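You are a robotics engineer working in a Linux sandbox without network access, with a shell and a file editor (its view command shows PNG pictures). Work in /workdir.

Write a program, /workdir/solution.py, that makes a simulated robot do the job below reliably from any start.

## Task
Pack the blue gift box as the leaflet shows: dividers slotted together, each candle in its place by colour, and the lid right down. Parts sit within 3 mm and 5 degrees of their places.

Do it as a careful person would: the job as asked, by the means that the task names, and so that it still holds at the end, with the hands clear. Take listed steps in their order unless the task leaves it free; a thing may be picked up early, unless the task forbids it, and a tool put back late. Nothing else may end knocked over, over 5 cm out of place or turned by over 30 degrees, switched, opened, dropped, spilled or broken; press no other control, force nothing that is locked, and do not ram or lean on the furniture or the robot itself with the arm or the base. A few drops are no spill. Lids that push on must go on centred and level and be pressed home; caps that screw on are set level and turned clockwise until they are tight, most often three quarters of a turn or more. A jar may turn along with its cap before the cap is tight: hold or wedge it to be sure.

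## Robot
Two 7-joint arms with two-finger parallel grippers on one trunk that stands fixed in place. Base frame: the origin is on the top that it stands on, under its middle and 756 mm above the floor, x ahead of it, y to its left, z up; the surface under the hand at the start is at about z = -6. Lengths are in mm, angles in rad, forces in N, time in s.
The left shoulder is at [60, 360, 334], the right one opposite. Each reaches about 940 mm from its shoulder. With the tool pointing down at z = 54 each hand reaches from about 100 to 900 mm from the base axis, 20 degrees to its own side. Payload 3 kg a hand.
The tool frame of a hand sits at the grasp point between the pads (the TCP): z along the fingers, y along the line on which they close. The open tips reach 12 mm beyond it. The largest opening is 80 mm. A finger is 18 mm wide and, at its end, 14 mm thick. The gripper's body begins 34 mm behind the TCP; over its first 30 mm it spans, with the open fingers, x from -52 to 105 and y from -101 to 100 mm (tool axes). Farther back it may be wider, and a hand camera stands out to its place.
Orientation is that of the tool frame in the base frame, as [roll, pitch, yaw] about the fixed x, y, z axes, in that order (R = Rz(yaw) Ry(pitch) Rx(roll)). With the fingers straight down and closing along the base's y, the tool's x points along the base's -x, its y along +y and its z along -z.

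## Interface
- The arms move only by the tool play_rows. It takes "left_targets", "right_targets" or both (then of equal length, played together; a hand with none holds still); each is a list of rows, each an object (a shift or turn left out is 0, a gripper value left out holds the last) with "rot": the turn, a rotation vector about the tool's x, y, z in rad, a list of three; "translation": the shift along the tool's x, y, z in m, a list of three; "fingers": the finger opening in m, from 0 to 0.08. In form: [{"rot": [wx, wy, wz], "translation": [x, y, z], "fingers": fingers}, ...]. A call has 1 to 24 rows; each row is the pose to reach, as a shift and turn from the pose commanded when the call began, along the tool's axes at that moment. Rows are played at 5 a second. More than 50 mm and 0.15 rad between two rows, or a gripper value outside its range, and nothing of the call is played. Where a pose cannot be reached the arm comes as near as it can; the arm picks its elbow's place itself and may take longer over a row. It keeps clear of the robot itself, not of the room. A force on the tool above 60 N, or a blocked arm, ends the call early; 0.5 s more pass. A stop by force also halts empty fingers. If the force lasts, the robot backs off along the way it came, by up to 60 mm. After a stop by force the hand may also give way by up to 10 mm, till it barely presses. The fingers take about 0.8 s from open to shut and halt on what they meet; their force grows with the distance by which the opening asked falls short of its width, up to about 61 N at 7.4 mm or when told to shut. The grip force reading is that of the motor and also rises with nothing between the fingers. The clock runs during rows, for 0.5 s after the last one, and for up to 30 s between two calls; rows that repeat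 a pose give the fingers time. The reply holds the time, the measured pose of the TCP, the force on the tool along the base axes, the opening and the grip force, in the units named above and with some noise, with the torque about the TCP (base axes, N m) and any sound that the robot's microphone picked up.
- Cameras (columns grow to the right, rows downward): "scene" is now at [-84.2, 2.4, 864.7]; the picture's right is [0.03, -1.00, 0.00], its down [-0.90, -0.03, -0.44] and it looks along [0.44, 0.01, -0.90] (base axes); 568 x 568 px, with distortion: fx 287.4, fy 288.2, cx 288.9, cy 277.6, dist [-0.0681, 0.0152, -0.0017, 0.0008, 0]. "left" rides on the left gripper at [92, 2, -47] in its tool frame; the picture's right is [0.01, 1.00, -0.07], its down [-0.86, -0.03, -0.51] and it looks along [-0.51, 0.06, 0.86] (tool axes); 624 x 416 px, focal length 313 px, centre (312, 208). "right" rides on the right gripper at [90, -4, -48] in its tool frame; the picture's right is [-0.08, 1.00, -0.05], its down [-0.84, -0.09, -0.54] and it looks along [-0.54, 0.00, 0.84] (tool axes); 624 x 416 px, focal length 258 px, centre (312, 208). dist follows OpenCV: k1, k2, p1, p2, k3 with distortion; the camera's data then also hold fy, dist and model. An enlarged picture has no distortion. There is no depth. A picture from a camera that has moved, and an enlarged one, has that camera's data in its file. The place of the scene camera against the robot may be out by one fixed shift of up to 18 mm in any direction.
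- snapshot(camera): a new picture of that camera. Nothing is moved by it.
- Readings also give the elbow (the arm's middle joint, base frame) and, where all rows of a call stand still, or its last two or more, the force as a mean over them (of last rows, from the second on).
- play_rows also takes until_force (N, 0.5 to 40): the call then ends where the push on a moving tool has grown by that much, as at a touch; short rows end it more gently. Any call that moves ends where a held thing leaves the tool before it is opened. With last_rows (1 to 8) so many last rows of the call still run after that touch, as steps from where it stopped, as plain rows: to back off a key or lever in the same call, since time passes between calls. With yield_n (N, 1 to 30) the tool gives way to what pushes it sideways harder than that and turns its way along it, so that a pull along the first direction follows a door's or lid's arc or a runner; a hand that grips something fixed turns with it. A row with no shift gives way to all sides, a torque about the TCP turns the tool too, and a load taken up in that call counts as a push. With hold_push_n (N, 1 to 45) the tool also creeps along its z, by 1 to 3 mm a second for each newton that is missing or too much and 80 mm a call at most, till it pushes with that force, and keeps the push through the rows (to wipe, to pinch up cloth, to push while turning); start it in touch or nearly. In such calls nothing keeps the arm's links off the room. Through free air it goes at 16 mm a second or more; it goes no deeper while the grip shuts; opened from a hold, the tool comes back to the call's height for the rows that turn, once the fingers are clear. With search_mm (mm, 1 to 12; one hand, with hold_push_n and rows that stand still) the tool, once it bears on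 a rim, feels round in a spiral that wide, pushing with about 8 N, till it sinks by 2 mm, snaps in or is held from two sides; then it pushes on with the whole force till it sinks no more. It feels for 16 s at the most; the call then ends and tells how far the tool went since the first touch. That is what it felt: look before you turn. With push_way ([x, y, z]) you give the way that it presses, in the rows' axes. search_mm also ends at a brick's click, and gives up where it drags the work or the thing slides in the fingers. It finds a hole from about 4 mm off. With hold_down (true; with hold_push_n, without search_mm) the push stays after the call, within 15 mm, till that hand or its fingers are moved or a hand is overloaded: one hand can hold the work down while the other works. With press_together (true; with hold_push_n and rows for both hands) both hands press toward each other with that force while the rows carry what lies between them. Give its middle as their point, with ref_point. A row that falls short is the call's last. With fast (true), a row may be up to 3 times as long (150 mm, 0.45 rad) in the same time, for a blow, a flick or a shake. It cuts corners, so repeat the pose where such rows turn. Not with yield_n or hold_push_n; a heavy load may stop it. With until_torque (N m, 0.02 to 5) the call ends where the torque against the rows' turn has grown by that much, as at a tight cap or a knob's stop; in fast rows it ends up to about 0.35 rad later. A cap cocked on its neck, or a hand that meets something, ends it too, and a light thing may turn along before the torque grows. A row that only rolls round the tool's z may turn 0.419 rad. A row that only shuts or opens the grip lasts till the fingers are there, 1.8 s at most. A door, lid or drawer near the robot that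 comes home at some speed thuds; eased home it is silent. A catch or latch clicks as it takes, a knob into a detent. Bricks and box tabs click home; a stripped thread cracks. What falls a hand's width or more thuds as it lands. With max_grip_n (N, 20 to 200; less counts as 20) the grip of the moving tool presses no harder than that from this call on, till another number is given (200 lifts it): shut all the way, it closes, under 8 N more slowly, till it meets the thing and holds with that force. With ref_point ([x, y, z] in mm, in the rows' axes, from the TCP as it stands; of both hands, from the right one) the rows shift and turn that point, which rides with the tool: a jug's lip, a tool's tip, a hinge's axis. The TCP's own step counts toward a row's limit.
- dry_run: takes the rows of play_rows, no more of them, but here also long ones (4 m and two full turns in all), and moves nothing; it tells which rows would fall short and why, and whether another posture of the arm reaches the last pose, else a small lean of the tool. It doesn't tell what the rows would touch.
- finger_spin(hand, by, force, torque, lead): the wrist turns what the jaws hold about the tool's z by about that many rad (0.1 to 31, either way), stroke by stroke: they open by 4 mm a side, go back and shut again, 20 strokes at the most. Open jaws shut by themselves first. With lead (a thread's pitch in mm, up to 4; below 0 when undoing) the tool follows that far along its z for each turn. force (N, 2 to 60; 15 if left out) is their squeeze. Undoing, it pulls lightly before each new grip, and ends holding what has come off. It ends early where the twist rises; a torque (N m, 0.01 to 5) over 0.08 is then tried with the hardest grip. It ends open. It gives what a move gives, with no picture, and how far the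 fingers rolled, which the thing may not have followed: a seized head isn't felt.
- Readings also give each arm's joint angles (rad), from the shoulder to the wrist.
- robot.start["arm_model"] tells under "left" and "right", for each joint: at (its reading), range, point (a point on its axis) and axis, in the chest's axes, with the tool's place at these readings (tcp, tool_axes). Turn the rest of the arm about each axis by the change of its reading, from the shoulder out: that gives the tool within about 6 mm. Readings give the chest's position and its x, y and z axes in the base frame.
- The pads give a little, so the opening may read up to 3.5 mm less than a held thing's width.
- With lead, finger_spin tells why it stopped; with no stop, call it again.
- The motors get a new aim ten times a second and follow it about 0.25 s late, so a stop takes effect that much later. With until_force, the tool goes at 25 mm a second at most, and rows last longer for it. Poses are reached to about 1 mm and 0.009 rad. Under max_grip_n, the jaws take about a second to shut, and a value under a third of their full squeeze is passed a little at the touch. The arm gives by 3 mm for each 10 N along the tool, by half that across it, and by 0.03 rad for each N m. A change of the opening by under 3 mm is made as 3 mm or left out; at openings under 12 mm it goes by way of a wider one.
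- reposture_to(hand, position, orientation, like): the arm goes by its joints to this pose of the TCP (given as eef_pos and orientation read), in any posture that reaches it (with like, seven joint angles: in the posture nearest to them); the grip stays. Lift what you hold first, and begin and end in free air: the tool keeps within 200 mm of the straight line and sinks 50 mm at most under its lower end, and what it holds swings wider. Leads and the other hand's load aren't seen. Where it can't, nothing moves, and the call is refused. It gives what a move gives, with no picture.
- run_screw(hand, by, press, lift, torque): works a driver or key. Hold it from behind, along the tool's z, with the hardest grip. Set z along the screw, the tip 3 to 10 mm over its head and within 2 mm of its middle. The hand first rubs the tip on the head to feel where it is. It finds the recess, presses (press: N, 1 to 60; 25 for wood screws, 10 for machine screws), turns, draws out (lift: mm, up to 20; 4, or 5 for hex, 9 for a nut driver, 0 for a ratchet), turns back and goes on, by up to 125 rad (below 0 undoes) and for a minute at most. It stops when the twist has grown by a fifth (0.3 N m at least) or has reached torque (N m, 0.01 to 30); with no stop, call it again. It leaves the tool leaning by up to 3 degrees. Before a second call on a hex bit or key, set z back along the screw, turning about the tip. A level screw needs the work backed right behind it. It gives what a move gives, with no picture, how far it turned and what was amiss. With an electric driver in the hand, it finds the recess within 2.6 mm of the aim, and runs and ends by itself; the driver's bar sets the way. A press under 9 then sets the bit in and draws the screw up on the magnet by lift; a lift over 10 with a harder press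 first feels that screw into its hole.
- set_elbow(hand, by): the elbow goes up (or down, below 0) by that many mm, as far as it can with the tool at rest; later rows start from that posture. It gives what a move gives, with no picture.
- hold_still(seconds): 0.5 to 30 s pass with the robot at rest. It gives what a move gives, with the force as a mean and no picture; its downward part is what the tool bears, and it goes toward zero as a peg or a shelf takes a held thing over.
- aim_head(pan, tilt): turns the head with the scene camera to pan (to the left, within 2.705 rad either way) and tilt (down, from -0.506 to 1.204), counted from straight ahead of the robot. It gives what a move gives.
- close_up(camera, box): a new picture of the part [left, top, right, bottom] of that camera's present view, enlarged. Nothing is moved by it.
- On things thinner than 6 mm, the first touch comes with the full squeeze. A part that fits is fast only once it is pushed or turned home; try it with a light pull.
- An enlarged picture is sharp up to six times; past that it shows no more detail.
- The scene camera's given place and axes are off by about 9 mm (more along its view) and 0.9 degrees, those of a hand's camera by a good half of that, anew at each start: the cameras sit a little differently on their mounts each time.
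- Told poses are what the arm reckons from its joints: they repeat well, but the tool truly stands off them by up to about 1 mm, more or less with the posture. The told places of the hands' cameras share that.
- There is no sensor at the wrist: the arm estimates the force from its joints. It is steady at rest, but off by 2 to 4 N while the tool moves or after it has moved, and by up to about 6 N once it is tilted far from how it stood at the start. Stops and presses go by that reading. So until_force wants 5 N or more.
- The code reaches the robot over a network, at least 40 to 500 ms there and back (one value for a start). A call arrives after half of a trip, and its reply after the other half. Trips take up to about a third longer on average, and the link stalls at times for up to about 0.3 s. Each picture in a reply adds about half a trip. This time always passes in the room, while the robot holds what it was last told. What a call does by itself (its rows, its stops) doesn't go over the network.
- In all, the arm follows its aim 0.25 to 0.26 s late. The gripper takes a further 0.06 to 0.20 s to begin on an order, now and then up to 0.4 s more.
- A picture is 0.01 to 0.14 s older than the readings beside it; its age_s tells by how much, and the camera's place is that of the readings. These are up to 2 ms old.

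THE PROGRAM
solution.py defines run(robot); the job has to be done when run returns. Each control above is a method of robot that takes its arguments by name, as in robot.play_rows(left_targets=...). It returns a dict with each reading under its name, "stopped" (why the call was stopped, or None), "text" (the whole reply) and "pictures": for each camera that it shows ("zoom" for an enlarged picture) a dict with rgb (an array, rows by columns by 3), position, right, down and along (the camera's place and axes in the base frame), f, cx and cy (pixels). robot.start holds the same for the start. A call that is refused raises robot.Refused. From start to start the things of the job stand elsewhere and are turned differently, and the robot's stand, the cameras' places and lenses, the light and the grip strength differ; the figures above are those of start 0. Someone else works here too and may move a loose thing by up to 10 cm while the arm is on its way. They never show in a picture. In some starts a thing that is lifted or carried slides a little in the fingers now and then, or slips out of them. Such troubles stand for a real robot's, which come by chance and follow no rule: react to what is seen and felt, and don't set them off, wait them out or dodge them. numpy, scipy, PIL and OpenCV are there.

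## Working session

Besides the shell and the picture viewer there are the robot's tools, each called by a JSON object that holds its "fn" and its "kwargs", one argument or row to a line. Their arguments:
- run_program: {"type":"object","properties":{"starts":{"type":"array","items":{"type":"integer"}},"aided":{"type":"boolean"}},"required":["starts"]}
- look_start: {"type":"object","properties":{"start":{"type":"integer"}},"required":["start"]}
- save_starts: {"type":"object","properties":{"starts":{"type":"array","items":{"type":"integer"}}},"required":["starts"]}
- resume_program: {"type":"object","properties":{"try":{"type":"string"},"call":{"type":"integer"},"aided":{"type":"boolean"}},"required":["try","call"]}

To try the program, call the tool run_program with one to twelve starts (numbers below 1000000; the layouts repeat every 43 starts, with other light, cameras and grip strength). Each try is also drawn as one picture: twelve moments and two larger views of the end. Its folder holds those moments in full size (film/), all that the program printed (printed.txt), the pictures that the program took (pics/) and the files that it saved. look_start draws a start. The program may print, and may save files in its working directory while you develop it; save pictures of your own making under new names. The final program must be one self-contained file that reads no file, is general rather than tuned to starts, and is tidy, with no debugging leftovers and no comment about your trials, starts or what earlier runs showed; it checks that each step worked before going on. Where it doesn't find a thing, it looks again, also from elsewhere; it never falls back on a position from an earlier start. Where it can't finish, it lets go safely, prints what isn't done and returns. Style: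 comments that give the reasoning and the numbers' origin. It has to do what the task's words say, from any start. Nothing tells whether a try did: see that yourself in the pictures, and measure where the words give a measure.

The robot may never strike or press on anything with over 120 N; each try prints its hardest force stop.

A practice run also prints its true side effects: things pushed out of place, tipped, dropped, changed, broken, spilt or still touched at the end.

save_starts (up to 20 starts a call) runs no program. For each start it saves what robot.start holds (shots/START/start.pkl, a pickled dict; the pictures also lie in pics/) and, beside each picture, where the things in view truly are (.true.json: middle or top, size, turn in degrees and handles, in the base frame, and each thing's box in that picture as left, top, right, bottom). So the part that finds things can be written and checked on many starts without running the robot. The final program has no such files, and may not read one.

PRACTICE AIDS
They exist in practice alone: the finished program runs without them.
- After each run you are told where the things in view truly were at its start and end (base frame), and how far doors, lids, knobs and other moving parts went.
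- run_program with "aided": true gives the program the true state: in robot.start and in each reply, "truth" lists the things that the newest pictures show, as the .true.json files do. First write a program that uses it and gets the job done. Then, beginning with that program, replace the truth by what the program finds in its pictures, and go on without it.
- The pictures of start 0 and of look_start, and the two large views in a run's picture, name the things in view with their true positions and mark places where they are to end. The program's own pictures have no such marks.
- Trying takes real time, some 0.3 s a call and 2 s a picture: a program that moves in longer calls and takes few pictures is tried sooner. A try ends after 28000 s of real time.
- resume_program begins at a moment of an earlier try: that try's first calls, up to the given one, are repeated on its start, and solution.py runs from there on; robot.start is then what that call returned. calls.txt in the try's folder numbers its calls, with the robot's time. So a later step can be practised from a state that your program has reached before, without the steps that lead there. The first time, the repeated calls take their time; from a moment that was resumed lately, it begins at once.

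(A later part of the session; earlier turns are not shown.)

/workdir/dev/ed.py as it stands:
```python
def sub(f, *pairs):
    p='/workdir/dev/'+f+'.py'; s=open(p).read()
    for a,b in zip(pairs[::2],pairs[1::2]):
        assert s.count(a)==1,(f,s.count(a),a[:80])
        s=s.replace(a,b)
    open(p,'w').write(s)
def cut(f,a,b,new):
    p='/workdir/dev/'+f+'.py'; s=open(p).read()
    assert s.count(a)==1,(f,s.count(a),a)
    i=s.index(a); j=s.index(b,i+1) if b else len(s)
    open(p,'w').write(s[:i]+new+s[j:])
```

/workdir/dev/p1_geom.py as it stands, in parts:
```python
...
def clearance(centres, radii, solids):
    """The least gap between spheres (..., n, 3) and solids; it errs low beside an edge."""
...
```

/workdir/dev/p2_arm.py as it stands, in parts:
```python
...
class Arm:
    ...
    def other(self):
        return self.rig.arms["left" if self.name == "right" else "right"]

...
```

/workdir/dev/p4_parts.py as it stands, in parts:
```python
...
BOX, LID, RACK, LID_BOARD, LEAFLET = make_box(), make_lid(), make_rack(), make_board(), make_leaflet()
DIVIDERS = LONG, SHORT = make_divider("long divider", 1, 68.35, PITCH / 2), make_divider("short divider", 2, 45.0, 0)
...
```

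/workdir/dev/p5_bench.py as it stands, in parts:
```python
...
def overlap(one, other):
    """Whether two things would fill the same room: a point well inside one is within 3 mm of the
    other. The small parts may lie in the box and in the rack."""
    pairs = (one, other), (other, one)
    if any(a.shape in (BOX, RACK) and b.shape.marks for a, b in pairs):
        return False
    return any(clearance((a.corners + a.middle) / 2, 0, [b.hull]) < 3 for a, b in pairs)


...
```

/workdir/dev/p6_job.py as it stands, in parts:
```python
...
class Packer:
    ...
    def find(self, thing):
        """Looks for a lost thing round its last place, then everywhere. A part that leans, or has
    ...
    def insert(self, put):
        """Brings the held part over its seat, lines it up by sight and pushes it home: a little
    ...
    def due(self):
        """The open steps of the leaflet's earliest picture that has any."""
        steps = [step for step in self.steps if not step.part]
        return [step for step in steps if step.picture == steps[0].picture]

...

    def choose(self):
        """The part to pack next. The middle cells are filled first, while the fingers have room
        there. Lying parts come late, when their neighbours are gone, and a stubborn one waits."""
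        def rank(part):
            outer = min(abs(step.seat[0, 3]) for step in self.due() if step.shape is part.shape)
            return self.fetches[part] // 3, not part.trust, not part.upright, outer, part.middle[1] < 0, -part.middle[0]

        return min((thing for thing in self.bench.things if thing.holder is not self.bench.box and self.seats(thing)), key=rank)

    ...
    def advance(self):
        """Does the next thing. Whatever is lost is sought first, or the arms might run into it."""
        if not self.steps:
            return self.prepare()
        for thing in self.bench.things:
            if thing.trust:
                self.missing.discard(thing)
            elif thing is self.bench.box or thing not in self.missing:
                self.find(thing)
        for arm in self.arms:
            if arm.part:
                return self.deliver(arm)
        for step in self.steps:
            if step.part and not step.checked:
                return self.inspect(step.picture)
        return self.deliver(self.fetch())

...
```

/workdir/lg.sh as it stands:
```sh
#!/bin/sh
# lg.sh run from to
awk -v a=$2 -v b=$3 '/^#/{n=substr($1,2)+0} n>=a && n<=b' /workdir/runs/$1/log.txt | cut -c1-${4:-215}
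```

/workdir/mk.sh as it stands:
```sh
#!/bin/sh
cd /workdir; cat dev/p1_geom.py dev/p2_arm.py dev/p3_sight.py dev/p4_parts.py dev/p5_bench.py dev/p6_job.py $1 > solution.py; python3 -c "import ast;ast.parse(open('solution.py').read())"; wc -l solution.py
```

```bash
cd /workdir && python3 - <<'E'
import sys; sys.path.insert(0,'/workdir/dev')
from ed import *
sub('p5_bench', '''    other. The small parts may lie in the box and in the rack."""
''', '''    other. The small parts may lie in the box and in the rack, and a divider may touch a candle."""
''', '''    return any(clearance((a.corners + a.middle) / 2, 0, [b.hull]) < 3 for a, b in pairs)
''', '''    least = 3 if (one.shape in DIVIDERS) == (other.shape in DIVIDERS) else -2
    return any(clearance((a.corners + a.middle) / 2, 0, [b.hull]) < least for a, b in pairs)
''')
sub('p6_job', '''                self.find(thing)
        for arm in self.arms:
''', '''                self.find(thing)
                self.leave_if_seated(thing)
        for arm in self.arms:
''', '''    def choose(self):
''', '''    def leave_if_seated(self, part):
        """A part that has slipped right into its seat is only inspected. The lid has to be pressed."""
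        box = self.bench.box
        for step in self.due():
            if step.shape is part.shape is not LID and np.linalg.norm((part.frame - box.frame @ step.seat)[:3, 3]) < 8:
                step.part, part.holder = part, box

    def choose(self):
''')
E
./mk.sh "dev/dbg.py dev/fault1.py"
```

```text
2359 solution.py
```

{"fn": "run_program", "kwargs": {
  "starts": [2,11,20,25,26,3,7,29],
  "aided": true
}}

```text
start 2: the program ran to its end; ended at 591 s after 388 calls; force stops 0; side effects: none; picture: runs/034_start2/film.png
truly, at the start (base frame, mm): gift box middle [381.0, 7.0, 16.0], turned 49.0 degrees; long divider middle [237.0, 282.0, 27.0], turned 110.0 degrees; short divider middle [278.0, 297.0, 27.0], turned 110.0 degrees; short divider middle [319.0, 311.0, 27.0], turned 110.0 degrees; cream votive middle [372.0, 346.0, 37.0], turned 91.0 degrees; purple votive middle [387.0, 226.0, 37.0], turned 48.0 degrees; yellow votive middle [306.0, -162.0, 36.0], turned 139.0 degrees; yellow votive middle [176.0, -241.0, 26.0], turned -102.0 degrees; purple votive middle [270.0, -214.0, 36.0], turned -49.0 degrees; cream votive middle [401.0, 424.0, 37.0], turned 79.0 degrees; gift box lid middle [407.0, -222.0, 40.0], turned -98.0 degrees; yellow t-shirt middle [600.0, 95.0, 44.0], its own corners (two of the hem, then the upper outer ends) [[500.0, 129.0, 0.0], [532.0, 113.0, 0.0], [507.0, 47.0, 29.0], [507.0, 61.0, 2.0]], the middle of its top edge [660.0, 78.0, 77.0], 12% lying open; gift box leaflet middle [637.0, -317.0, 131.0], turned -85.0 degrees; divider board middle [315.0, 309.0, 9.0], turned -70.0 degrees; lid board middle [381.0, -278.0, 3.0], turned -84.0 degrees
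truly, at the end (base frame, mm): gift box middle [381.0, 8.0, 16.0], turned 49.0 degrees; gift box lid middle [381.0, 7.0, 51.0], turned -131.0 degrees; divider board middle [315.0, 309.0, 9.0], turned -71.0 degrees; lid board middle [381.0, -278.0, 3.0], turned -84.0 degrees; gift box leaflet middle [637.0, -317.0, 131.0], turned -85.0 degrees
#151 Setback: the purple candle isn't where it was.
#204 The FAULT purple candle 4 55 box
#208 Setback: the held thing left the tool.
#388 Done: the box is packed and shut.
#388 END calls 388 sim 590 s cpu 76 s mem 274

start 11: the program ran to its end; ended at 672 s after 427 calls; force stops 0; side effects: none; picture: runs/034_start11/film.png
truly, at the start (base frame, mm): gift box middle [430.0, -74.0, 16.0], turned -50.0 degrees; long divider middle [269.0, 215.0, 28.0], turned 94.0 degrees; short divider middle [313.0, 217.0, 28.0], turned 94.0 degrees; short divider middle [357.0, 220.0, 28.0], turned 94.0 degrees; cream votive middle [483.0, 335.0, 37.0], turned -15.0 degrees; purple votive middle [438.0, 225.0, 38.0], turned 109.0 degrees; yellow votive middle [301.0, -457.0, 37.0], turned 16.0 degrees; yellow votive middle [282.0, -299.0, 37.0], turned -90.0 degrees; purple votive middle [365.0, 116.0, 38.0], turned -170.0 degrees; cream votive middle [274.0, -238.0, 37.0], turned 115.0 degrees; gift box lid middle [465.0, -336.0, 41.0], turned -114.0 degrees; gift box leaflet middle [673.0, -368.0, 131.0], turned -84.0 degrees; lid board middle [409.0, -345.0, 3.0], turned -85.0 degrees; yellow t-shirt middle [634.0, 31.0, 44.0], its own corners (two of the hem, then the upper outer ends) [[532.0, 63.0, 0.0], [565.0, 48.0, 0.0], [541.0, -18.0, 29.0], [541.0, -5.0, 2.0]], the middle of its top edge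 [694.0, 15.0, 77.0], 12% lying open; divider board middle [352.0, 220.0, 9.0], turned -86.0 degrees
truly, at the end (base frame, mm): gift box middle [431.0, -74.0, 16.0], turned -50.0 degrees; cream votive middle [480.0, -96.0, 30.0], turned -65.0 degrees; purple votive middle [449.0, -59.0, 30.0], turned 59.0 degrees; gift box lid middle [431.0, -74.0, 52.0], turned -50.0 degrees; lid board middle [409.0, -345.0, 3.0], turned -85.0 degrees; divider board middle [352.0, 220.0, 9.0], turned -86.0 degrees
#215 Setback: the cream candle isn't where it was.
#334 The FAULT cream candle 8 60 box
#338 Setback: the held thing left the tool.
#427 Done: the box is packed and shut.
#427 END calls 427 sim 672 s cpu 70 s mem 279

start 20: the program ran to its end; ended at 711 s after 417 calls; force stops 0; side effects: none; picture: runs/034_start20/film.png
truly, at the start (base frame, mm): gift box middle [310.0, 103.0, 8.0], turned -98.0 degrees; long divider middle [250.0, 378.0, 19.0], turned 93.0 degrees; short divider middle [292.0, 380.0, 19.0], turned 93.0 degrees; short divider middle [334.0, 383.0, 19.0], turned 93.0 degrees; purple votive middle [203.0, -254.0, 18.0], turned 26.0 degrees; cream votive middle [371.0, 504.0, 28.0], turned -25.0 degrees; yellow votive middle [403.0, 363.0, 28.0], turned -112.0 degrees; yellow votive middle [179.0, -122.0, 18.0], turned 93.0 degrees; cream votive middle [275.0, -162.0, 29.0], turned -73.0 degrees; purple votive middle [432.0, 272.0, 28.0], turned 146.0 degrees; gift box lid middle [399.0, -146.0, 32.0], turned 120.0 degrees; gift box leaflet middle [632.0, -237.0, 123.0], turned -87.0 degrees; yellow t-shirt middle [615.0, 164.0, 36.0], its own corners (two of the hem, then the upper outer ends) [[516.0, 201.0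, -8.0], [548.0, 185.0, -8.0], [520.0, 120.0, 21.0], [521.0, 133.0, -5.0]], the middle of its top edge [675.0, 145.0, 69.0], 12% lying open; divider board middle [329.0, 382.0, 1.0], turned -87.0 degrees; lid board middle [377.0, -172.0, -4.0], turned -87.0 degrees
truly, at the end (base frame, mm): gift box middle [310.0, 103.0, 7.0], turned -98.0 degrees; yellow votive middle [281.0, 61.0, 21.0], turned -165.0 degrees; purple votive middle [326.0, 55.0, 21.0], turned 78.0 degrees; gift box lid middle [309.0, 104.0, 42.0], turned 82.0 degrees; divider board middle [329.0, 382.0, 1.0], turned -87.0 degrees
#357 The FAULT lid 9 29 box
#361 Setback: the held thing left the tool.
#417 Done: the box is packed and shut.
#417 END calls 417 sim 711 s cpu 58 s mem 283

start 25: the program ran to its end; ended at 655 s after 411 calls; force stops 0; side effects: none; picture: runs/034_start25/film.png
truly, at the start (base frame, mm): gift box middle [344.0, -52.0, 9.0], turned 45.0 degrees; long divider middle [277.0, 222.0, 20.0], turned 101.0 degrees; short divider middle [320.0, 230.0, 20.0], turned -79.0 degrees; short divider middle [363.0, 239.0, 20.0], turned 101.0 degrees; cream votive middle [459.0, 342.0, 30.0], turned -2.0 degrees; purple votive middle [413.0, 255.0, 30.0], turned -163.0 degrees; yellow votive middle [277.0, -424.0, 31.0], turned -9.0 degrees; yellow votive middle [279.0, -282.0, 31.0], turned -141.0 degrees; purple votive middle [353.0, 355.0, 30.0], turned 169.0 degrees; cream votive middle [211.0, -249.0, 20.0], turned 17.0 degrees; gift box lid middle [431.0, -361.0, 34.0], turned -112.0 degrees; yellow t-shirt middle [639.0, 61.0, 37.0], its own corners (two of the hem, then the upper outer ends) [[539.0, 97.0, -7.0], [571.0, 81.0, -7.0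], [544.0, 15.0, 22.0], [545.0, 29.0, -5.0]], the middle of its top edge [699.0, 43.0, 70.0], 12% lying open; gift box leaflet middle [659.0, -359.0, 124.0], turned -85.0 degrees; divider board middle [358.0, 238.0, 2.0], turned -79.0 degrees; lid board middle [380.0, -333.0, -3.0], turned -88.0 degrees
truly, at the end (base frame, mm): gift box middle [345.0, -51.0, 9.0], turned 45.0 degrees; gift box lid middle [345.0, -51.0, 45.0], turned 45.0 degrees; lid board middle [380.0, -333.0, -3.0], turned -88.0 degrees; divider board middle [358.0, 238.0, 2.0], turned -79.0 degrees; gift box leaflet middle [659.0, -359.0, 124.0], turned -85.0 degrees
#360 The FAULT lid 9 34 way
#364 Setback: the held thing left the tool.
#411 Done: the box is packed and shut.
#411 END calls 411 sim 655 s cpu 85 s mem 262

start 26: the program ran to its end; ended at 1052 s after 621 calls; force stops 0; side effects: none; picture: runs/034_start26/film.png
truly, at the start (base frame, mm): gift box middle [363.0, -34.0, 15.0], turned 15.0 degrees; long divider middle [228.0, 312.0, 27.0], turned 97.0 degrees; short divider middle [270.0, 317.0, 27.0], turned 97.0 degrees; short divider middle [312.0, 322.0, 27.0], turned 97.0 degrees; cream votive middle [296.0, -226.0, 37.0], turned -118.0 degrees; purple votive middle [378.0, 228.0, 36.0], turned 31.0 degrees; yellow votive middle [277.0, -173.0, 37.0], turned -6.0 degrees; yellow votive middle [363.0, 390.0, 36.0], turned -35.0 degrees; purple votive middle [432.0, 237.0, 36.0], turned 172.0 degrees; cream votive middle [286.0, -380.0, 37.0], turned 152.0 degrees; gift box lid middle [444.0, -255.0, 40.0], turned 83.0 degrees; yellow t-shirt middle [602.0, 124.0, 44.0], its own corners (two of the hem, then the upper outer ends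) [[500.0, 153.0, 0.0], [533.0, 139.0, 0.0], [510.0, 73.0, 29.0], [510.0, 86.0, 2.0]], the middle of its top edge [662.0, 109.0, 77.0], 12% lying open; gift box leaflet middle [651.0, -277.0, 131.0], turned -83.0 degrees; lid board middle [383.0, -260.0, 4.0], turned -81.0 degrees
truly, at the end (base frame, mm): gift box middle [364.0, -35.0, 15.0], turned 15.0 degrees; gift box lid middle [364.0, -34.0, 50.0], turned -164.0 degrees; divider board middle [307.0, 321.0, 9.0], turned -83.0 degrees; lid board middle [383.0, -260.0, 4.0], turned -81.0 degrees
#276 The FAULT cream candle 7 78 way
#280 Setback: the held thing left the tool.
#376 Setback: the cream candle isn't where it was.
#394 Setback: the cream candle isn't where it was.
#451 Setback: the cream candle isn't where it was.
#472 Setback: the cream candle isn't where it was.
#493 Setback: no grip on the cream candle is within reach.
#621 Done: the box is packed and shut.
#621 END calls 621 sim 1052 s cpu 176 s mem 270

start 3: the program ran to its end; ended at 647 s after 419 calls; force stops 0; side effects: none; picture: runs/034_start3/film.png
truly, at the start (base frame, mm): gift box middle [414.0, 16.0, 8.0], turned -94.0 degrees; long divider middle [285.0, 322.0, 20.0], turned 90.0 degrees; short divider middle [329.0, 322.0, 20.0], turned 90.0 degrees; short divider middle [373.0, 322.0, 20.0], turned 90.0 degrees; purple votive middle [402.0, 215.0, 30.0], turned -38.0 degrees; cream votive middle [349.0, 445.0, 30.0], turned 84.0 degrees; yellow votive middle [274.0, -362.0, 30.0], turned -151.0 degrees; yellow votive middle [213.0, -148.0, 19.0], turned 110.0 degrees; cream votive middle [213.0, -227.0, 19.0], turned -63.0 degrees; purple votive middle [434.0, 423.0, 30.0], turned 147.0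 degrees; gift box lid middle [454.0, -239.0, 33.0], turned -74.0 degrees; gift box leaflet middle [657.0, -286.0, 123.0], turned -86.0 degrees; yellow t-shirt middle [630.0, 114.0, 37.0], its own corners (two of the hem, then the upper outer ends) [[530.0, 149.0, -8.0], [562.0, 133.0, -8.0], [536.0, 68.0, 21.0], [537.0, 82.0, -5.0]], the middle of its top edge [690.0, 97.0, 69.0], 12% lying open; lid board middle [390.0, -261.0, -4.0], turned -89.0 degrees; divider board middle [368.0, 322.0, 2.0], turned -90.0 degrees
truly, at the end (base frame, mm): gift box middle [414.0, 17.0, 8.0], turned -94.0 degrees; gift box lid middle [415.0, 16.0, 44.0], turned -94.0 degrees; divider board middle [368.0, 322.0, 2.0], turned -90.0 degrees; lid board middle [390.0, -261.0, -4.0], turned -89.0 degrees
#217 Setback: the purple candle isn't where it was.
#267 The FAULT purple candle 6 76 way
#271 Setback: the held thing left the tool.
#419 Done: the box is packed and shut.
#419 END calls 419 sim 647 s cpu 85 s mem 268

start 7: the program ran to its end; ended at 682 s after 413 calls; force stops 0; side effects: none; picture: runs/034_start7/film.png
truly, at the start (base frame, mm): gift box middle [230.0, -54.0, 10.0], turned -122.0 degrees; long divider middle [210.0, 240.0, 22.0], turned 97.0 degrees; short divider middle [254.0, 246.0, 22.0], turned 97.0 degrees; short divider middle [298.0, 251.0, 22.0], turned 97.0 degrees; cream votive middle [417.0, 362.0, 32.0], turned 116.0 degrees; purple votive middle [146.0, -216.0, 21.0], turned -137.0 degrees; yellow votive middle [391.0, 142.0, 32.0], turned -117.0 degrees; yellow votive middle [194.0, -309.0, 32.0], turned -152.0 degrees; purple votive middle [343.0, 341.0, 32.0], turned 12.0 degrees; cream votive middle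 [224.0, -226.0, 32.0], turned 8.0 degrees; gift box lid middle [386.0, -336.0, 36.0], turned 136.0 degrees; yellow t-shirt middle [577.0, 41.0, 38.0], its own corners (two of the hem, then the upper outer ends) [[477.0, 77.0, -6.0], [509.0, 61.0, -6.0], [482.0, -4.0, 23.0], [483.0, 10.0, -4.0]], the middle of its top edge [637.0, 22.0, 71.0], 12% lying open; divider board middle [294.0, 251.0, 4.0], turned -83.0 degrees; gift box leaflet middle [597.0, -360.0, 125.0], turned -87.0 degrees
truly, at the end (base frame, mm): gift box middle [230.0, -54.0, 10.0], turned -122.0 degrees; gift box lid middle [230.0, -54.0, 47.0], turned -122.0 degrees; lid board middle [329.0, -314.0, -2.0], turned -87.0 degrees; gift box leaflet middle [597.0, -360.0, 125.0], turned -87.0 degrees; divider board middle [294.0, 251.0, 4.0], turned -83.0 degrees
#224 The FAULT cream candle 5 76 way
#228 Setback: the held thing left the tool.
#413 Done: the box is packed and shut.
#413 END calls 413 sim 682 s cpu 83 s mem 272

start 29: the program ran to its end; ended at 880 s after 454 calls; force stops 0; side effects: none; picture: runs/034_start29/film.png
truly, at the start (base frame, mm): gift box middle [318.0, 137.0, 8.0], turned 16.0 degrees; long divider middle [263.0, 402.0, 19.0], turned 89.0 degrees; short divider middle [305.0, 401.0, 19.0], turned 89.0 degrees; short divider middle [347.0, 400.0, 19.0], turned 89.0 degrees; cream votive middle [449.0, 506.0, 28.0], turned -41.0 degrees; purple votive middle [205.0, -144.0, 28.0], turned -135.0 degrees; yellow votive middle [437.0, 446.0, 28.0], turned -143.0 degrees; yellow votive middle [191.0, -76.0, 18.0], turned 117.0 degrees; purple votive middle [471.0, 356.0, 28.0], turned 61.0 degrees; cream votive middle [166.0, -269.0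, 18.0], turned 122.0 degrees; gift box lid middle [359.0, -243.0, 32.0], turned -112.0 degrees; yellow t-shirt middle [612.0, 142.0, 36.0], its own corners (two of the hem, then the upper outer ends) [[515.0, 186.0, -8.0], [546.0, 168.0, -8.0], [513.0, 105.0, 21.0], [515.0, 119.0, -5.0]], the middle of its top edge [669.0, 118.0, 69.0], 12% lying open; divider board middle [342.0, 400.0, 2.0], turned -91.0 degrees; gift box leaflet middle [584.0, -258.0, 123.0], turned -91.0 degrees; lid board middle [330.0, -233.0, -4.0], turned -91.0 degrees
truly, at the end (base frame, mm): gift box middle [318.0, 138.0, 8.0], turned 16.0 degrees; short divider middle [296.0, 132.0, 9.0], turned -73.0 degrees; cream votive middle [355.0, 173.0, 21.0], turned -85.0 degrees; yellow votive middle [368.0, 130.0, 21.0], turned 158.0 degrees; purple votive middle [324.0, 118.0, 21.0], turned -13.0 degrees; gift box lid middle [319.0, 139.0, 42.0], turned 16.0 degrees; divider board middle [342.0, 400.0, 2.0], turned -91.0 degrees; lid board middle [330.0, -233.0, -4.0], turned -91.0 degrees; gift box leaflet middle [584.0, -258.0, 123.0], turned -91.0 degrees
#206 The FAULT purple candle 4 71 way
#210 Setback: the held thing left the tool.
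#315 Setback: the yellow candle isn't where it was.
#454 Done: the box is packed and shut.
#454 END calls 454 sim 880 s cpu 90 s mem 279
```

```bash
cd /workdir && ./lg.sh 034_start26 276 560 150 | grep -v "overview\|measure_held" | head -70
```

```text
#279 play_rows STOP None ['heard: thud']
Setback: the held thing left the tool.
#291 t413 locate  -> 3 views cream candle@[ 449. -105.   25.] 0.00 z-axis [-0.13  0.18  0.97] ERR[-64.5 -34.   10.5] tilt 90
#295 t423 search  -> box@[363. -34.  16.] 0.82; rack@[269. 317.  15.] 1.00; lid@[ 381. -300.   30.] 0.92; leaflet@[ 644. -276.  135.] 0.99; long divid
#295 t423 find cream candle@[ 449. -105.  126.] -> None
#295 t423 fetch  -> yellow candle@[ 277. -172.   32.] left d0.0 c0.6(0 deg) w38 / NONE
#299 t456 sight left yellow candle@[ 277. -172.   32.] True -> 0.71 ERR[-1.   0.9 -1.2] tilt 0
#302 t458 sight left yellow candle@[ 276. -172.   32.] False -> 0.27 ERR[-1.   0.6 -1.2] tilt 0
#307 t466 exchange  -> yellow candle@[ 276. -172.  116.] NONE
#308 t466 clearings yellow candle@[ 276. -172.  116.] -> ([200.   72.   -1.4],[188.  -52.   -1.4],[296.  100.   -1.4],[392.  132.   -1.4])
#312 t476 lower  -> 0.0 F[ 1.2 -0.7  0. ]
#315 t480 set_down left -> None
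#321 t490 locate  -> 3 views yellow candle@[391. 132.  21.] 0.94 z-axis [-0. -0.  1.] ERR[-0.8  0.2 -1.1] tilt 0
#321 t490 fetch  -> yellow candle@[391. 132.  21.] left d0.0 c0.7(0 deg) w38 / NONE
#324 t513 sight left yellow candle@[391. 132.  21.] True -> 0.39 ERR[-0.4  0.1 -1.1] tilt 0
#327 t515 sight left yellow candle@[392. 132.  21.] False -> 0.47 ERR[-0.7  0.5 -1.1] tilt 0
#332 t523 exchange  -> yellow candle@[392. 133. 117.] NONE
#333 t523 clearings yellow candle@[392. 133. 117.] -> ([200.   72.   -1.4],[188.  -52.   -1.4],[296.  100.   -1.4],[ 136.  -184.    -1.4])
#340 t538 lower  -> -0.3 F[-1.3  0.   0.3]
#343 t543 set_down left -> None
#351 t556 locate  -> 3 views yellow candle@[ 136. -185.   21.] 0.89 z-axis [-0.01  0.01  1.  ] ERR[ 0.2 -0.3 -1.6] tilt 0
#351 t556 fetch  -> yellow candle@[ 136. -185.   21.] right d1.0 c1.5(47 deg) w38 / NONE
#354 t578 sight right yellow candle@[ 136. -185.   21.] True -> 1.16 ERR[-0.1  0.8 -1.6] tilt 0
#357 t581 sight right yellow candle@[ 136. -184.   21.] False -> 0.43 ERR[-0.2  0.3 -1.6] tilt 0
#362 t588 exchange  -> yellow candle@[ 135. -184.  116.] NONE
#363 t588 clearings yellow candle@[ 135. -184.  116.] -> ([184.   80.   -1.4],[288.  100.   -1.4],[396.  120.   -1.4],[520.  380.   -1.4])
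#367 t598 lower  -> -0.7 F[2.  3.  0.5]
#370 t602 set_down right -> None
#376 t617 locate  -> 3 views cream candle@[306. -24.  18.] 0.00 z-axis [ 0.26 -0.96  0.  ] ERR[-18.9  41.6 -10.5] tilt 0
Setback: the cream candle isn't where it was.
#384 t639 locate  -> 3 views cream candle@[306. -24.  18.] 0.00 z-axis [ 0.26 -0.96  0.  ] ERR[-18.9  41.6 -10.5] tilt 0
#388 t648 search  -> box@[363. -34.  16.] 0.82; rack@[269. 317.  15.] 1.00; lid@[ 381. -300.   30.] 0.92; leaflet@[ 644. -276.  135.] 0.99; long divid
#388 t648 find cream candle@[306. -24.  18.] -> None
#394 t667 locate  -> 3 views cream candle@[306. -24.  18.] 0.00 z-axis [ 0.26 -0.97  0.  ] ERR[-18.9  41.6 -10.5] tilt 0
Setback: the cream candle isn't where it was.
#396 t673 find cream candle@[306. -24.  18.] -> None
#406 t693 locate  -> 3 views yellow candle@[183.  81.  22.] 0.85 z-axis [-0. -0.  1.] ERR[-0.8  1.1 -0.1] tilt 0
#406 t693 fetch  -> yellow candle@[183.  81.  22.] right d0.8 c0.7(11 deg) w38 / right d0.8 c2.1(11 deg) w38
#411 t704 sight right yellow candle@[183.  81.  22.] True -> 0.75 ERR[-0.2  0.7 -0.1] tilt 0
#414 t707 sight right yellow candle@[184.  81.  22.] False -> 0.62 ERR[ 0.4  0.6 -0.1] tilt 0
#439 t745 lower  -> 0.6 F[0.9 0.9 2.6]
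#444 t750 miss  -> 0.12 ERR[ 0.1  0.2 -0.2] tilt 0 sup (0.78,0.95)
#451 t768 locate  -> 3 views cream candle@[399.   5.  18.] 0.00 z-axis [ 0.97  0.25 -0.  ] ERR[ 76.7  75.4 -10.5] tilt 0
Setback: the cream candle isn't where it was.
#459 t785 locate  -> 3 views cream candle@[399.   5.  18.] 0.00 z-axis [ 0.97  0.25 -0.  ] ERR[ 76.7  75.4 -10.5] tilt 0
#464 t791 search  -> box@[363. -35.  16.] 0.82; rack@[269. 317.  15.] 1.00; lid@[ 381. -300.   30.] 0.92; leaflet@[ 644. -276.  135.] 0.99; long divid
#464 t791 find cream candle@[399.   5.  18.] -> None
#472 t808 locate  -> 3 views cream candle@[509. -75.  18.] 0.00 z-axis [ 0.22  0.98 -0.  ] ERR[-3.3 -1.2 -0.5] tilt 90
Setback: the cream candle isn't where it was.
#480 t825 locate  -> 3 views cream candle@[509. -75.  18.] 0.00 z-axis [ 0.22  0.98 -0.  ] ERR[-3.3 -1.2 -0.5] tilt 90
#485 t831 search  -> box@[363. -35.  16.] 0.82; rack@[269. 317.  15.] 1.00; lid@[ 381. -300.   30.] 0.92; leaflet@[ 644. -276.  135.] 0.99; long divid
#485 t831 find cream candle@[509. -75.  18.] -> None
#493 t847 locate  -> 3 views cream candle@[511. -74.  18.] 0.73 z-axis [0.22 0.97 0.01] ERR[-0.7 -0.3 -0.4] tilt 90
#493 t847 fetch  -> cream candle@[511. -74.  18.] NONE / NONE
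Setback: no grip on the cream candle is within reach.
#503 t870 locate  -> 3 views cream candle@[512. -73.  18.] 0.63 z-axis [0.21 0.98 0.01] ERR[-0.5  0.5  0.1] tilt 90
#503 t870 fetch  -> cream candle@[512. -73.  18.] right d8.3 c2.0(24 deg) w38 / NONE
#508 t881 sight right cream candle@[512. -73.  18.] True -> 1.14 ERR[-1.4  0.4  0.1] tilt 90
#511 t884 sight right cream candle@[511. -73.  18.] False -> 0.36 ERR[-1.2  0.3  0.1] tilt 90
#516 t892 exchange  -> cream candle@[511. -73. 113.] NONE
#517 t892 clearings cream candle@[511. -73. 113.] -> ([200.   72.   -1.4],[188.  -52.   -1.4],[296.  100.   -1.4],[396.  120.   -1.4])
#521 t902 lower  -> 0.6 F[2.8 3.1 2.7]
#524 t906 set_down right -> None
#534 t925 locate  -> 3 views cream candle@[295. 100.  17.] 0.77 z-axis [0.33 0.94 0.01] ERR[-1.5 -0.2 -0.6] tilt 90
#534 t925 fetch  -> cream candle@[295. 100.  17.] left d0.5 c1.2(33 deg) w38 / NONE
#537 t931 sight left cream candle@[295. 100.  17.] True -> 1.43 ERR[-0.3 -1.  -0.6] tilt 90
#540 t933 sight left cream candle@[296.  99.  17.] False -> 0.18 ERR[-0.2 -0.9 -0.6] tilt 90
#545 t941 exchange  -> cream candle@[296. 100. 112.] left d0.0 c2.3(87 deg) w38 / right d0.8 c0.8(41 deg) w38
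#559 t965 hand_over R(left 2.3 o54) R(right 0.8 o54) -> None
```

```bash
cd /workdir && cat mk.sh && wc -l dev/p*.py && cat dev/p1_geom.py
```

```text
#!/bin/sh
cd /workdir; cat dev/p1_geom.py dev/p2_arm.py dev/p3_sight.py dev/p4_parts.py dev/p5_bench.py dev/p6_job.py $1 > solution.py; python3 -c "import ast;ast.parse(open('solution.py').read())"; wc -l solution.py
   245 dev/p1_geom.py
   283 dev/p2_arm.py
   296 dev/p3_sight.py
   209 dev/p4_parts.py
   455 dev/p5_bench.py
   736 dev/p6_job.py
    23 dev/probe1.py
    28 dev/probe2.py
  2275 total
import collections
import contextlib
import copy
import functools
import itertools

import cv2
import numpy as np
from scipy import ndimage
from scipy.spatial.distance import cdist
from scipy.spatial.transform import Rotation

HANDS = ("left", "right")
X, Y, Z = np.eye(3)


class Trouble(Exception):
    """A step did not work; its caller may look again and try anew."""


class Blocked(Trouble):
    """An arm has no free way to where it should go."""


def remembered(method):
    """Keeps a method's results in its object, so that they are freed along with it."""
    @functools.wraps(method)
    def recall(self, *arguments):
        results = vars(self).setdefault("results", {})
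        if (method, arguments) not in results:
            results[method, arguments] = method(self, *arguments)
        return results[method, arguments]

    return recall


# ---------------------------------------------------------------- geometry
# Poses are 4 x 4 matrices, lengths are in mm. A solid is convex and is kept as its planes
# (rows n, d with n.p + d > 0 outside), which serves both for clearance and for sight lines.

def unit(v):
    v = np.asarray(v, float)
    return v / (np.linalg.norm(v, axis=-1, keepdims=True) + 1e-12)


def pose(turn_matrix=np.eye(3), place=(0, 0, 0)):
    out = np.eye(4)
    out[:3, :3], out[:3, 3] = turn_matrix, place
    return out


def shift(*place):
    return pose(place=place)


def turn(vector):
    return pose(cv2.Rodrigues(np.array(vector, float))[0])


def twist(six):
    """The pose made of a shift (first three) and a rotation vector (last three)."""
    return shift(*six[:3]) @ turn(six[3:])


def untwist(frame):
    return np.r_[frame[:3, 3], Rotation.from_matrix(frame[:3, :3]).as_rotvec()]


def inv(frame):
    return pose(frame[:3, :3].T, -frame[:3, :3].T @ frame[:3, 3])


def carry(frame, points):
    return np.asarray(points, float) @ frame[:3, :3].T + frame[:3, 3]


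def about(point, move):
    """A move whose turn goes about a point instead of the origin."""
    return shift(*point) @ move @ shift(*-point)


def flat(x, y, z, yaw=0.0):
    return shift(x, y, z) @ turn(Z * yaw)


def raised(frame, by):
    return shift(0, 0, by) @ frame


def backed(tool, by):
    return tool @ shift(0, 0, -by)


def yaw_of(frame):
    return np.arctan2(frame[1, 0], frame[0, 0])


DOWN = pose(np.diag([-1.0, 1.0, -1.0]))  # the tool with its fingers straight down


def block(low, high):
    return np.r_[np.c_[np.eye(3), -np.array(high, float)], np.c_[-np.eye(3), low]]


def drum(radius, bottom, top):
    a = np.arange(16) * np.pi / 8
    return np.r_[np.c_[np.cos(a), np.sin(a), 0 * a, 0 * a - radius],
                 [[0, 0, 1, -top], [0, 0, -1, bottom]]]


def moved(frame, solids):
    back = inv(frame)
    return [planes @ back for planes in solids]


def clearance(centres, radii, solids):
    """The least gap between spheres (..., n, 3) and solids; it errs low beside an edge."""
    points = centres.reshape(-1, 3).T
    gap = np.full(points.shape[1], 1e3)
    for planes in solids:
        gap = np.minimum(gap, (planes[:, :3] @ points + planes[:, 3:]).max(0))
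    return (gap.reshape(centres.shape[:-1]) - radii).min(-1)


def sphere_gap(centres, radii, others):
    """The least gap between spheres (..., n, 3) and other spheres (rows x, y, z, r)."""
    spans = cdist(centres.reshape(-1, 3), others[:, :3]) - others[:, 3]
    return (spans.min(1).reshape(centres.shape[:-1]) - radii).min(-1)


def apart(balls, others):
    return sphere_gap(balls[:, :3], balls[:, 3], others)


def spheres(xs, ys, zs, radius):
    return np.array([(*p, radius) for p in itertools.product(xs, ys, zs)], float)


def swept(frames, balls):
    """The centres of spheres at each of several frames, and their radii."""
    frames = np.asarray(frames)
    return balls[:, :3] @ np.swapaxes(frames[..., :3, :3], -1, -2) + frames[..., None, :3, 3], balls[:, 3]


def carry_spheres(frame, balls):
    return np.c_[carry(frame, balls[:, :3]), balls[:, 3]]


# -------------------------------------------------------------- kinematics

def spin(axis, angles):
    return Rotation.from_rotvec(np.outer(angles, axis)).as_matrix()


def apply(turns, vectors):
    return (turns @ vectors[..., None])[..., 0]


def angle_about(axis, u, v):
    """The turn about the axis that brings u nearest to v."""
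    return np.arctan2(np.cross(u, v) @ axis, (u * v).sum(-1) - (u @ axis) * (v @ axis))


def two_angles(first, second, u, v, branch):
    """Turns about two crossing axes that take u to v (Paden and Kahan's second problem)."""
    c, normal = first @ second, np.cross(first, second)
    a = (v @ first - c * (u @ second)) / (1 - c * c)
    b = (u @ second - c * (v @ first)) / (1 - c * c)
    rest = ((v * v).sum(-1) - a * a - b * b - 2 * a * b * c) / (1 - c * c)
    via = np.outer(a, first) + np.outer(b, second) + np.outer(branch * np.sqrt(abs(rest)), normal)
    return angle_about(first, via, v), angle_about(second, u, via), rest > 0


class Chain:
    """One arm's joints, from the arm model that the robot gives at the start."""

    def __init__(self, model, chest):
        self.at = np.array(model["at"])
        self.low, self.high = np.array(model["range"]).T
        self.point = carry(chest, model["point"])
        self.axis = unit(np.array(model["axis"]) @ chest[:3, :3].T)
        axes = Rotation.from_matrix(np.array(model["tool_axes"]).T).as_matrix()
        self.tool = chest @ pose(axes, model["tcp"])

    def forward(self, postures):
        """Tool poses, joint points and joint axes for rows of joint angles."""
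        change = np.atleast_2d(postures) - self.at
        link = np.tile(np.eye(4), (len(change), 1, 1))
        points, axes = [], []
        for point, axis, angles in zip(self.point, self.axis, change.T):
            points.append(link[:, :3, :3] @ point + link[:, :3, 3])
            axes.append(link[:, :3, :3] @ axis)
            link[:, :3, :3] = link[:, :3, :3] @ spin(axis, angles)
            link[:, :3, 3] = points[-1] - link[:, :3, :3] @ point
        return link @ self.tool, points, axes

    def postures(self, tool, margin=0.05):
        """All postures for a tool pose. The last joint is swept; the rest then follows in
        closed form, as three axes meet in the shoulder and two in the wrist."""
        a, (shoulder, elbow, wrist, flange) = self.axis, self.point[[0, 3, 4, 6]]
        sweep = np.arange(self.low[6] + margin, self.high[6] - margin, 0.03) - self.at[6]
        q7, wrist_branch, shoulder_branch = (g.ravel() for g in np.meshgrid(sweep, [-1, 1], [-1, 1]))
        whole = tool @ inv(self.tool)
        link6 = whole[:3, :3] @ spin(a[6], -q7)
        reach = carry(whole, flange) + link6 @ (wrist - flange) - shoulder
        upper, fore = np.linalg.norm(shoulder - elbow), np.linalg.norm(wrist - elbow)
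        bend = (upper ** 2 + fore ** 2 - (reach ** 2).sum(1)) / (2 * upper * fore)
        folded = angle_about(a[3], wrist - elbow, shoulder - elbow)
        q4 = folded - np.sign(folded) * np.arccos(np.clip(bend, -1, 1))
        q5, q6, wrist_ok = two_angles(a[4], a[5], apply(link6.transpose(0, 2, 1), -reach),
                                      spin(a[3], -q4) @ (shoulder - elbow) + elbow - wrist, wrist_branch)
        link3 = link6 @ spin(a[5], -q6) @ spin(a[4], -q5) @ spin(a[3], -q4)
        q1, q2, shoulder_ok = two_angles(a[0], a[1], a[2], link3 @ a[2], shoulder_branch)
        q3 = angle_about(a[2], a[1], spin(a[1], -q2) @ spin(a[0], -q1) @ link3 @ a[1])
        q = (np.c_[q1, q2, q3, q4, q5, q6, q7] + self.at - self.low) % (2 * np.pi) + self.low
        inside = ((q > self.low + margin - 1e-6) & (q < self.high - margin)).all(1)
        return q[inside & wrist_ok & shoulder_ok & (abs(bend) < 0.99)]

    def strain(self, postures):
        """How awkward postures are: joints near their ends, a low elbow, a stretched arm, a
        forearm rolled onto its back or folded sideways against the robot's body."""
        room = np.minimum(postures - self.low, self.high - postures)
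        _, points, axes = self.forward(postures)
        stretch = np.linalg.norm(points[4] - points[0], axis=1) / self.length()
        swing, bend, roll = postures.T[2:5]
        folded = (bend > 2.8) & ((abs(swing) > 1.2) & (roll < 0) | (swing > 0.3) & (roll < -1.2))
        return (3 * np.exp(-room / 0.15).sum(1) + 4 * axes[3][:, 2] ** 2 + 0.3 * swing ** 2
                + 3 * np.exp((stretch - 1) / 0.02) + 5 * (points[3][:, 2] < points[0][:, 2])
                + 3 * np.maximum(0, abs(roll) - 1.5) + 5 * folded)

    def length(self):
        shoulder, elbow, wrist = self.point[[0, 3, 4]]
        return np.linalg.norm(shoulder - elbow) + np.linalg.norm(wrist - elbow)

    def links(self, postures):
        """Tool poses, and spheres (centres, radii) that cover the arm from shoulder to wrist.
        The links are about 120 mm thick in the pictures, and twice that across the joints."""
        tools, p, a = self.forward(postures)
        along = a[4] * ((p[3] - p[4]) * a[4]).sum(1, keepdims=True)
        balls = [(p[0] + side * 65 * a[1], 62) for side in (-1, 0, 1)]
        balls += [(p[0] + t * (p[2] - p[0]), 62) for t in (0.25, 0.5, 0.75)]
        balls += [(p[3] + side * 50 * a[3], 62) for side in (-1, 1)]
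        balls += [(p[4] + t * along, 58) for t in (1, 0.8, 0.6, 0.4, 0.2, 0)]
        balls += [(p[4] + t * along + side * 75 * a[5], 50) for side in (-1, 1) for t in (0, 0.25)]
        return tools, np.stack([b[0] for b in balls], 1), np.array([b[1] for b in balls], float)
```

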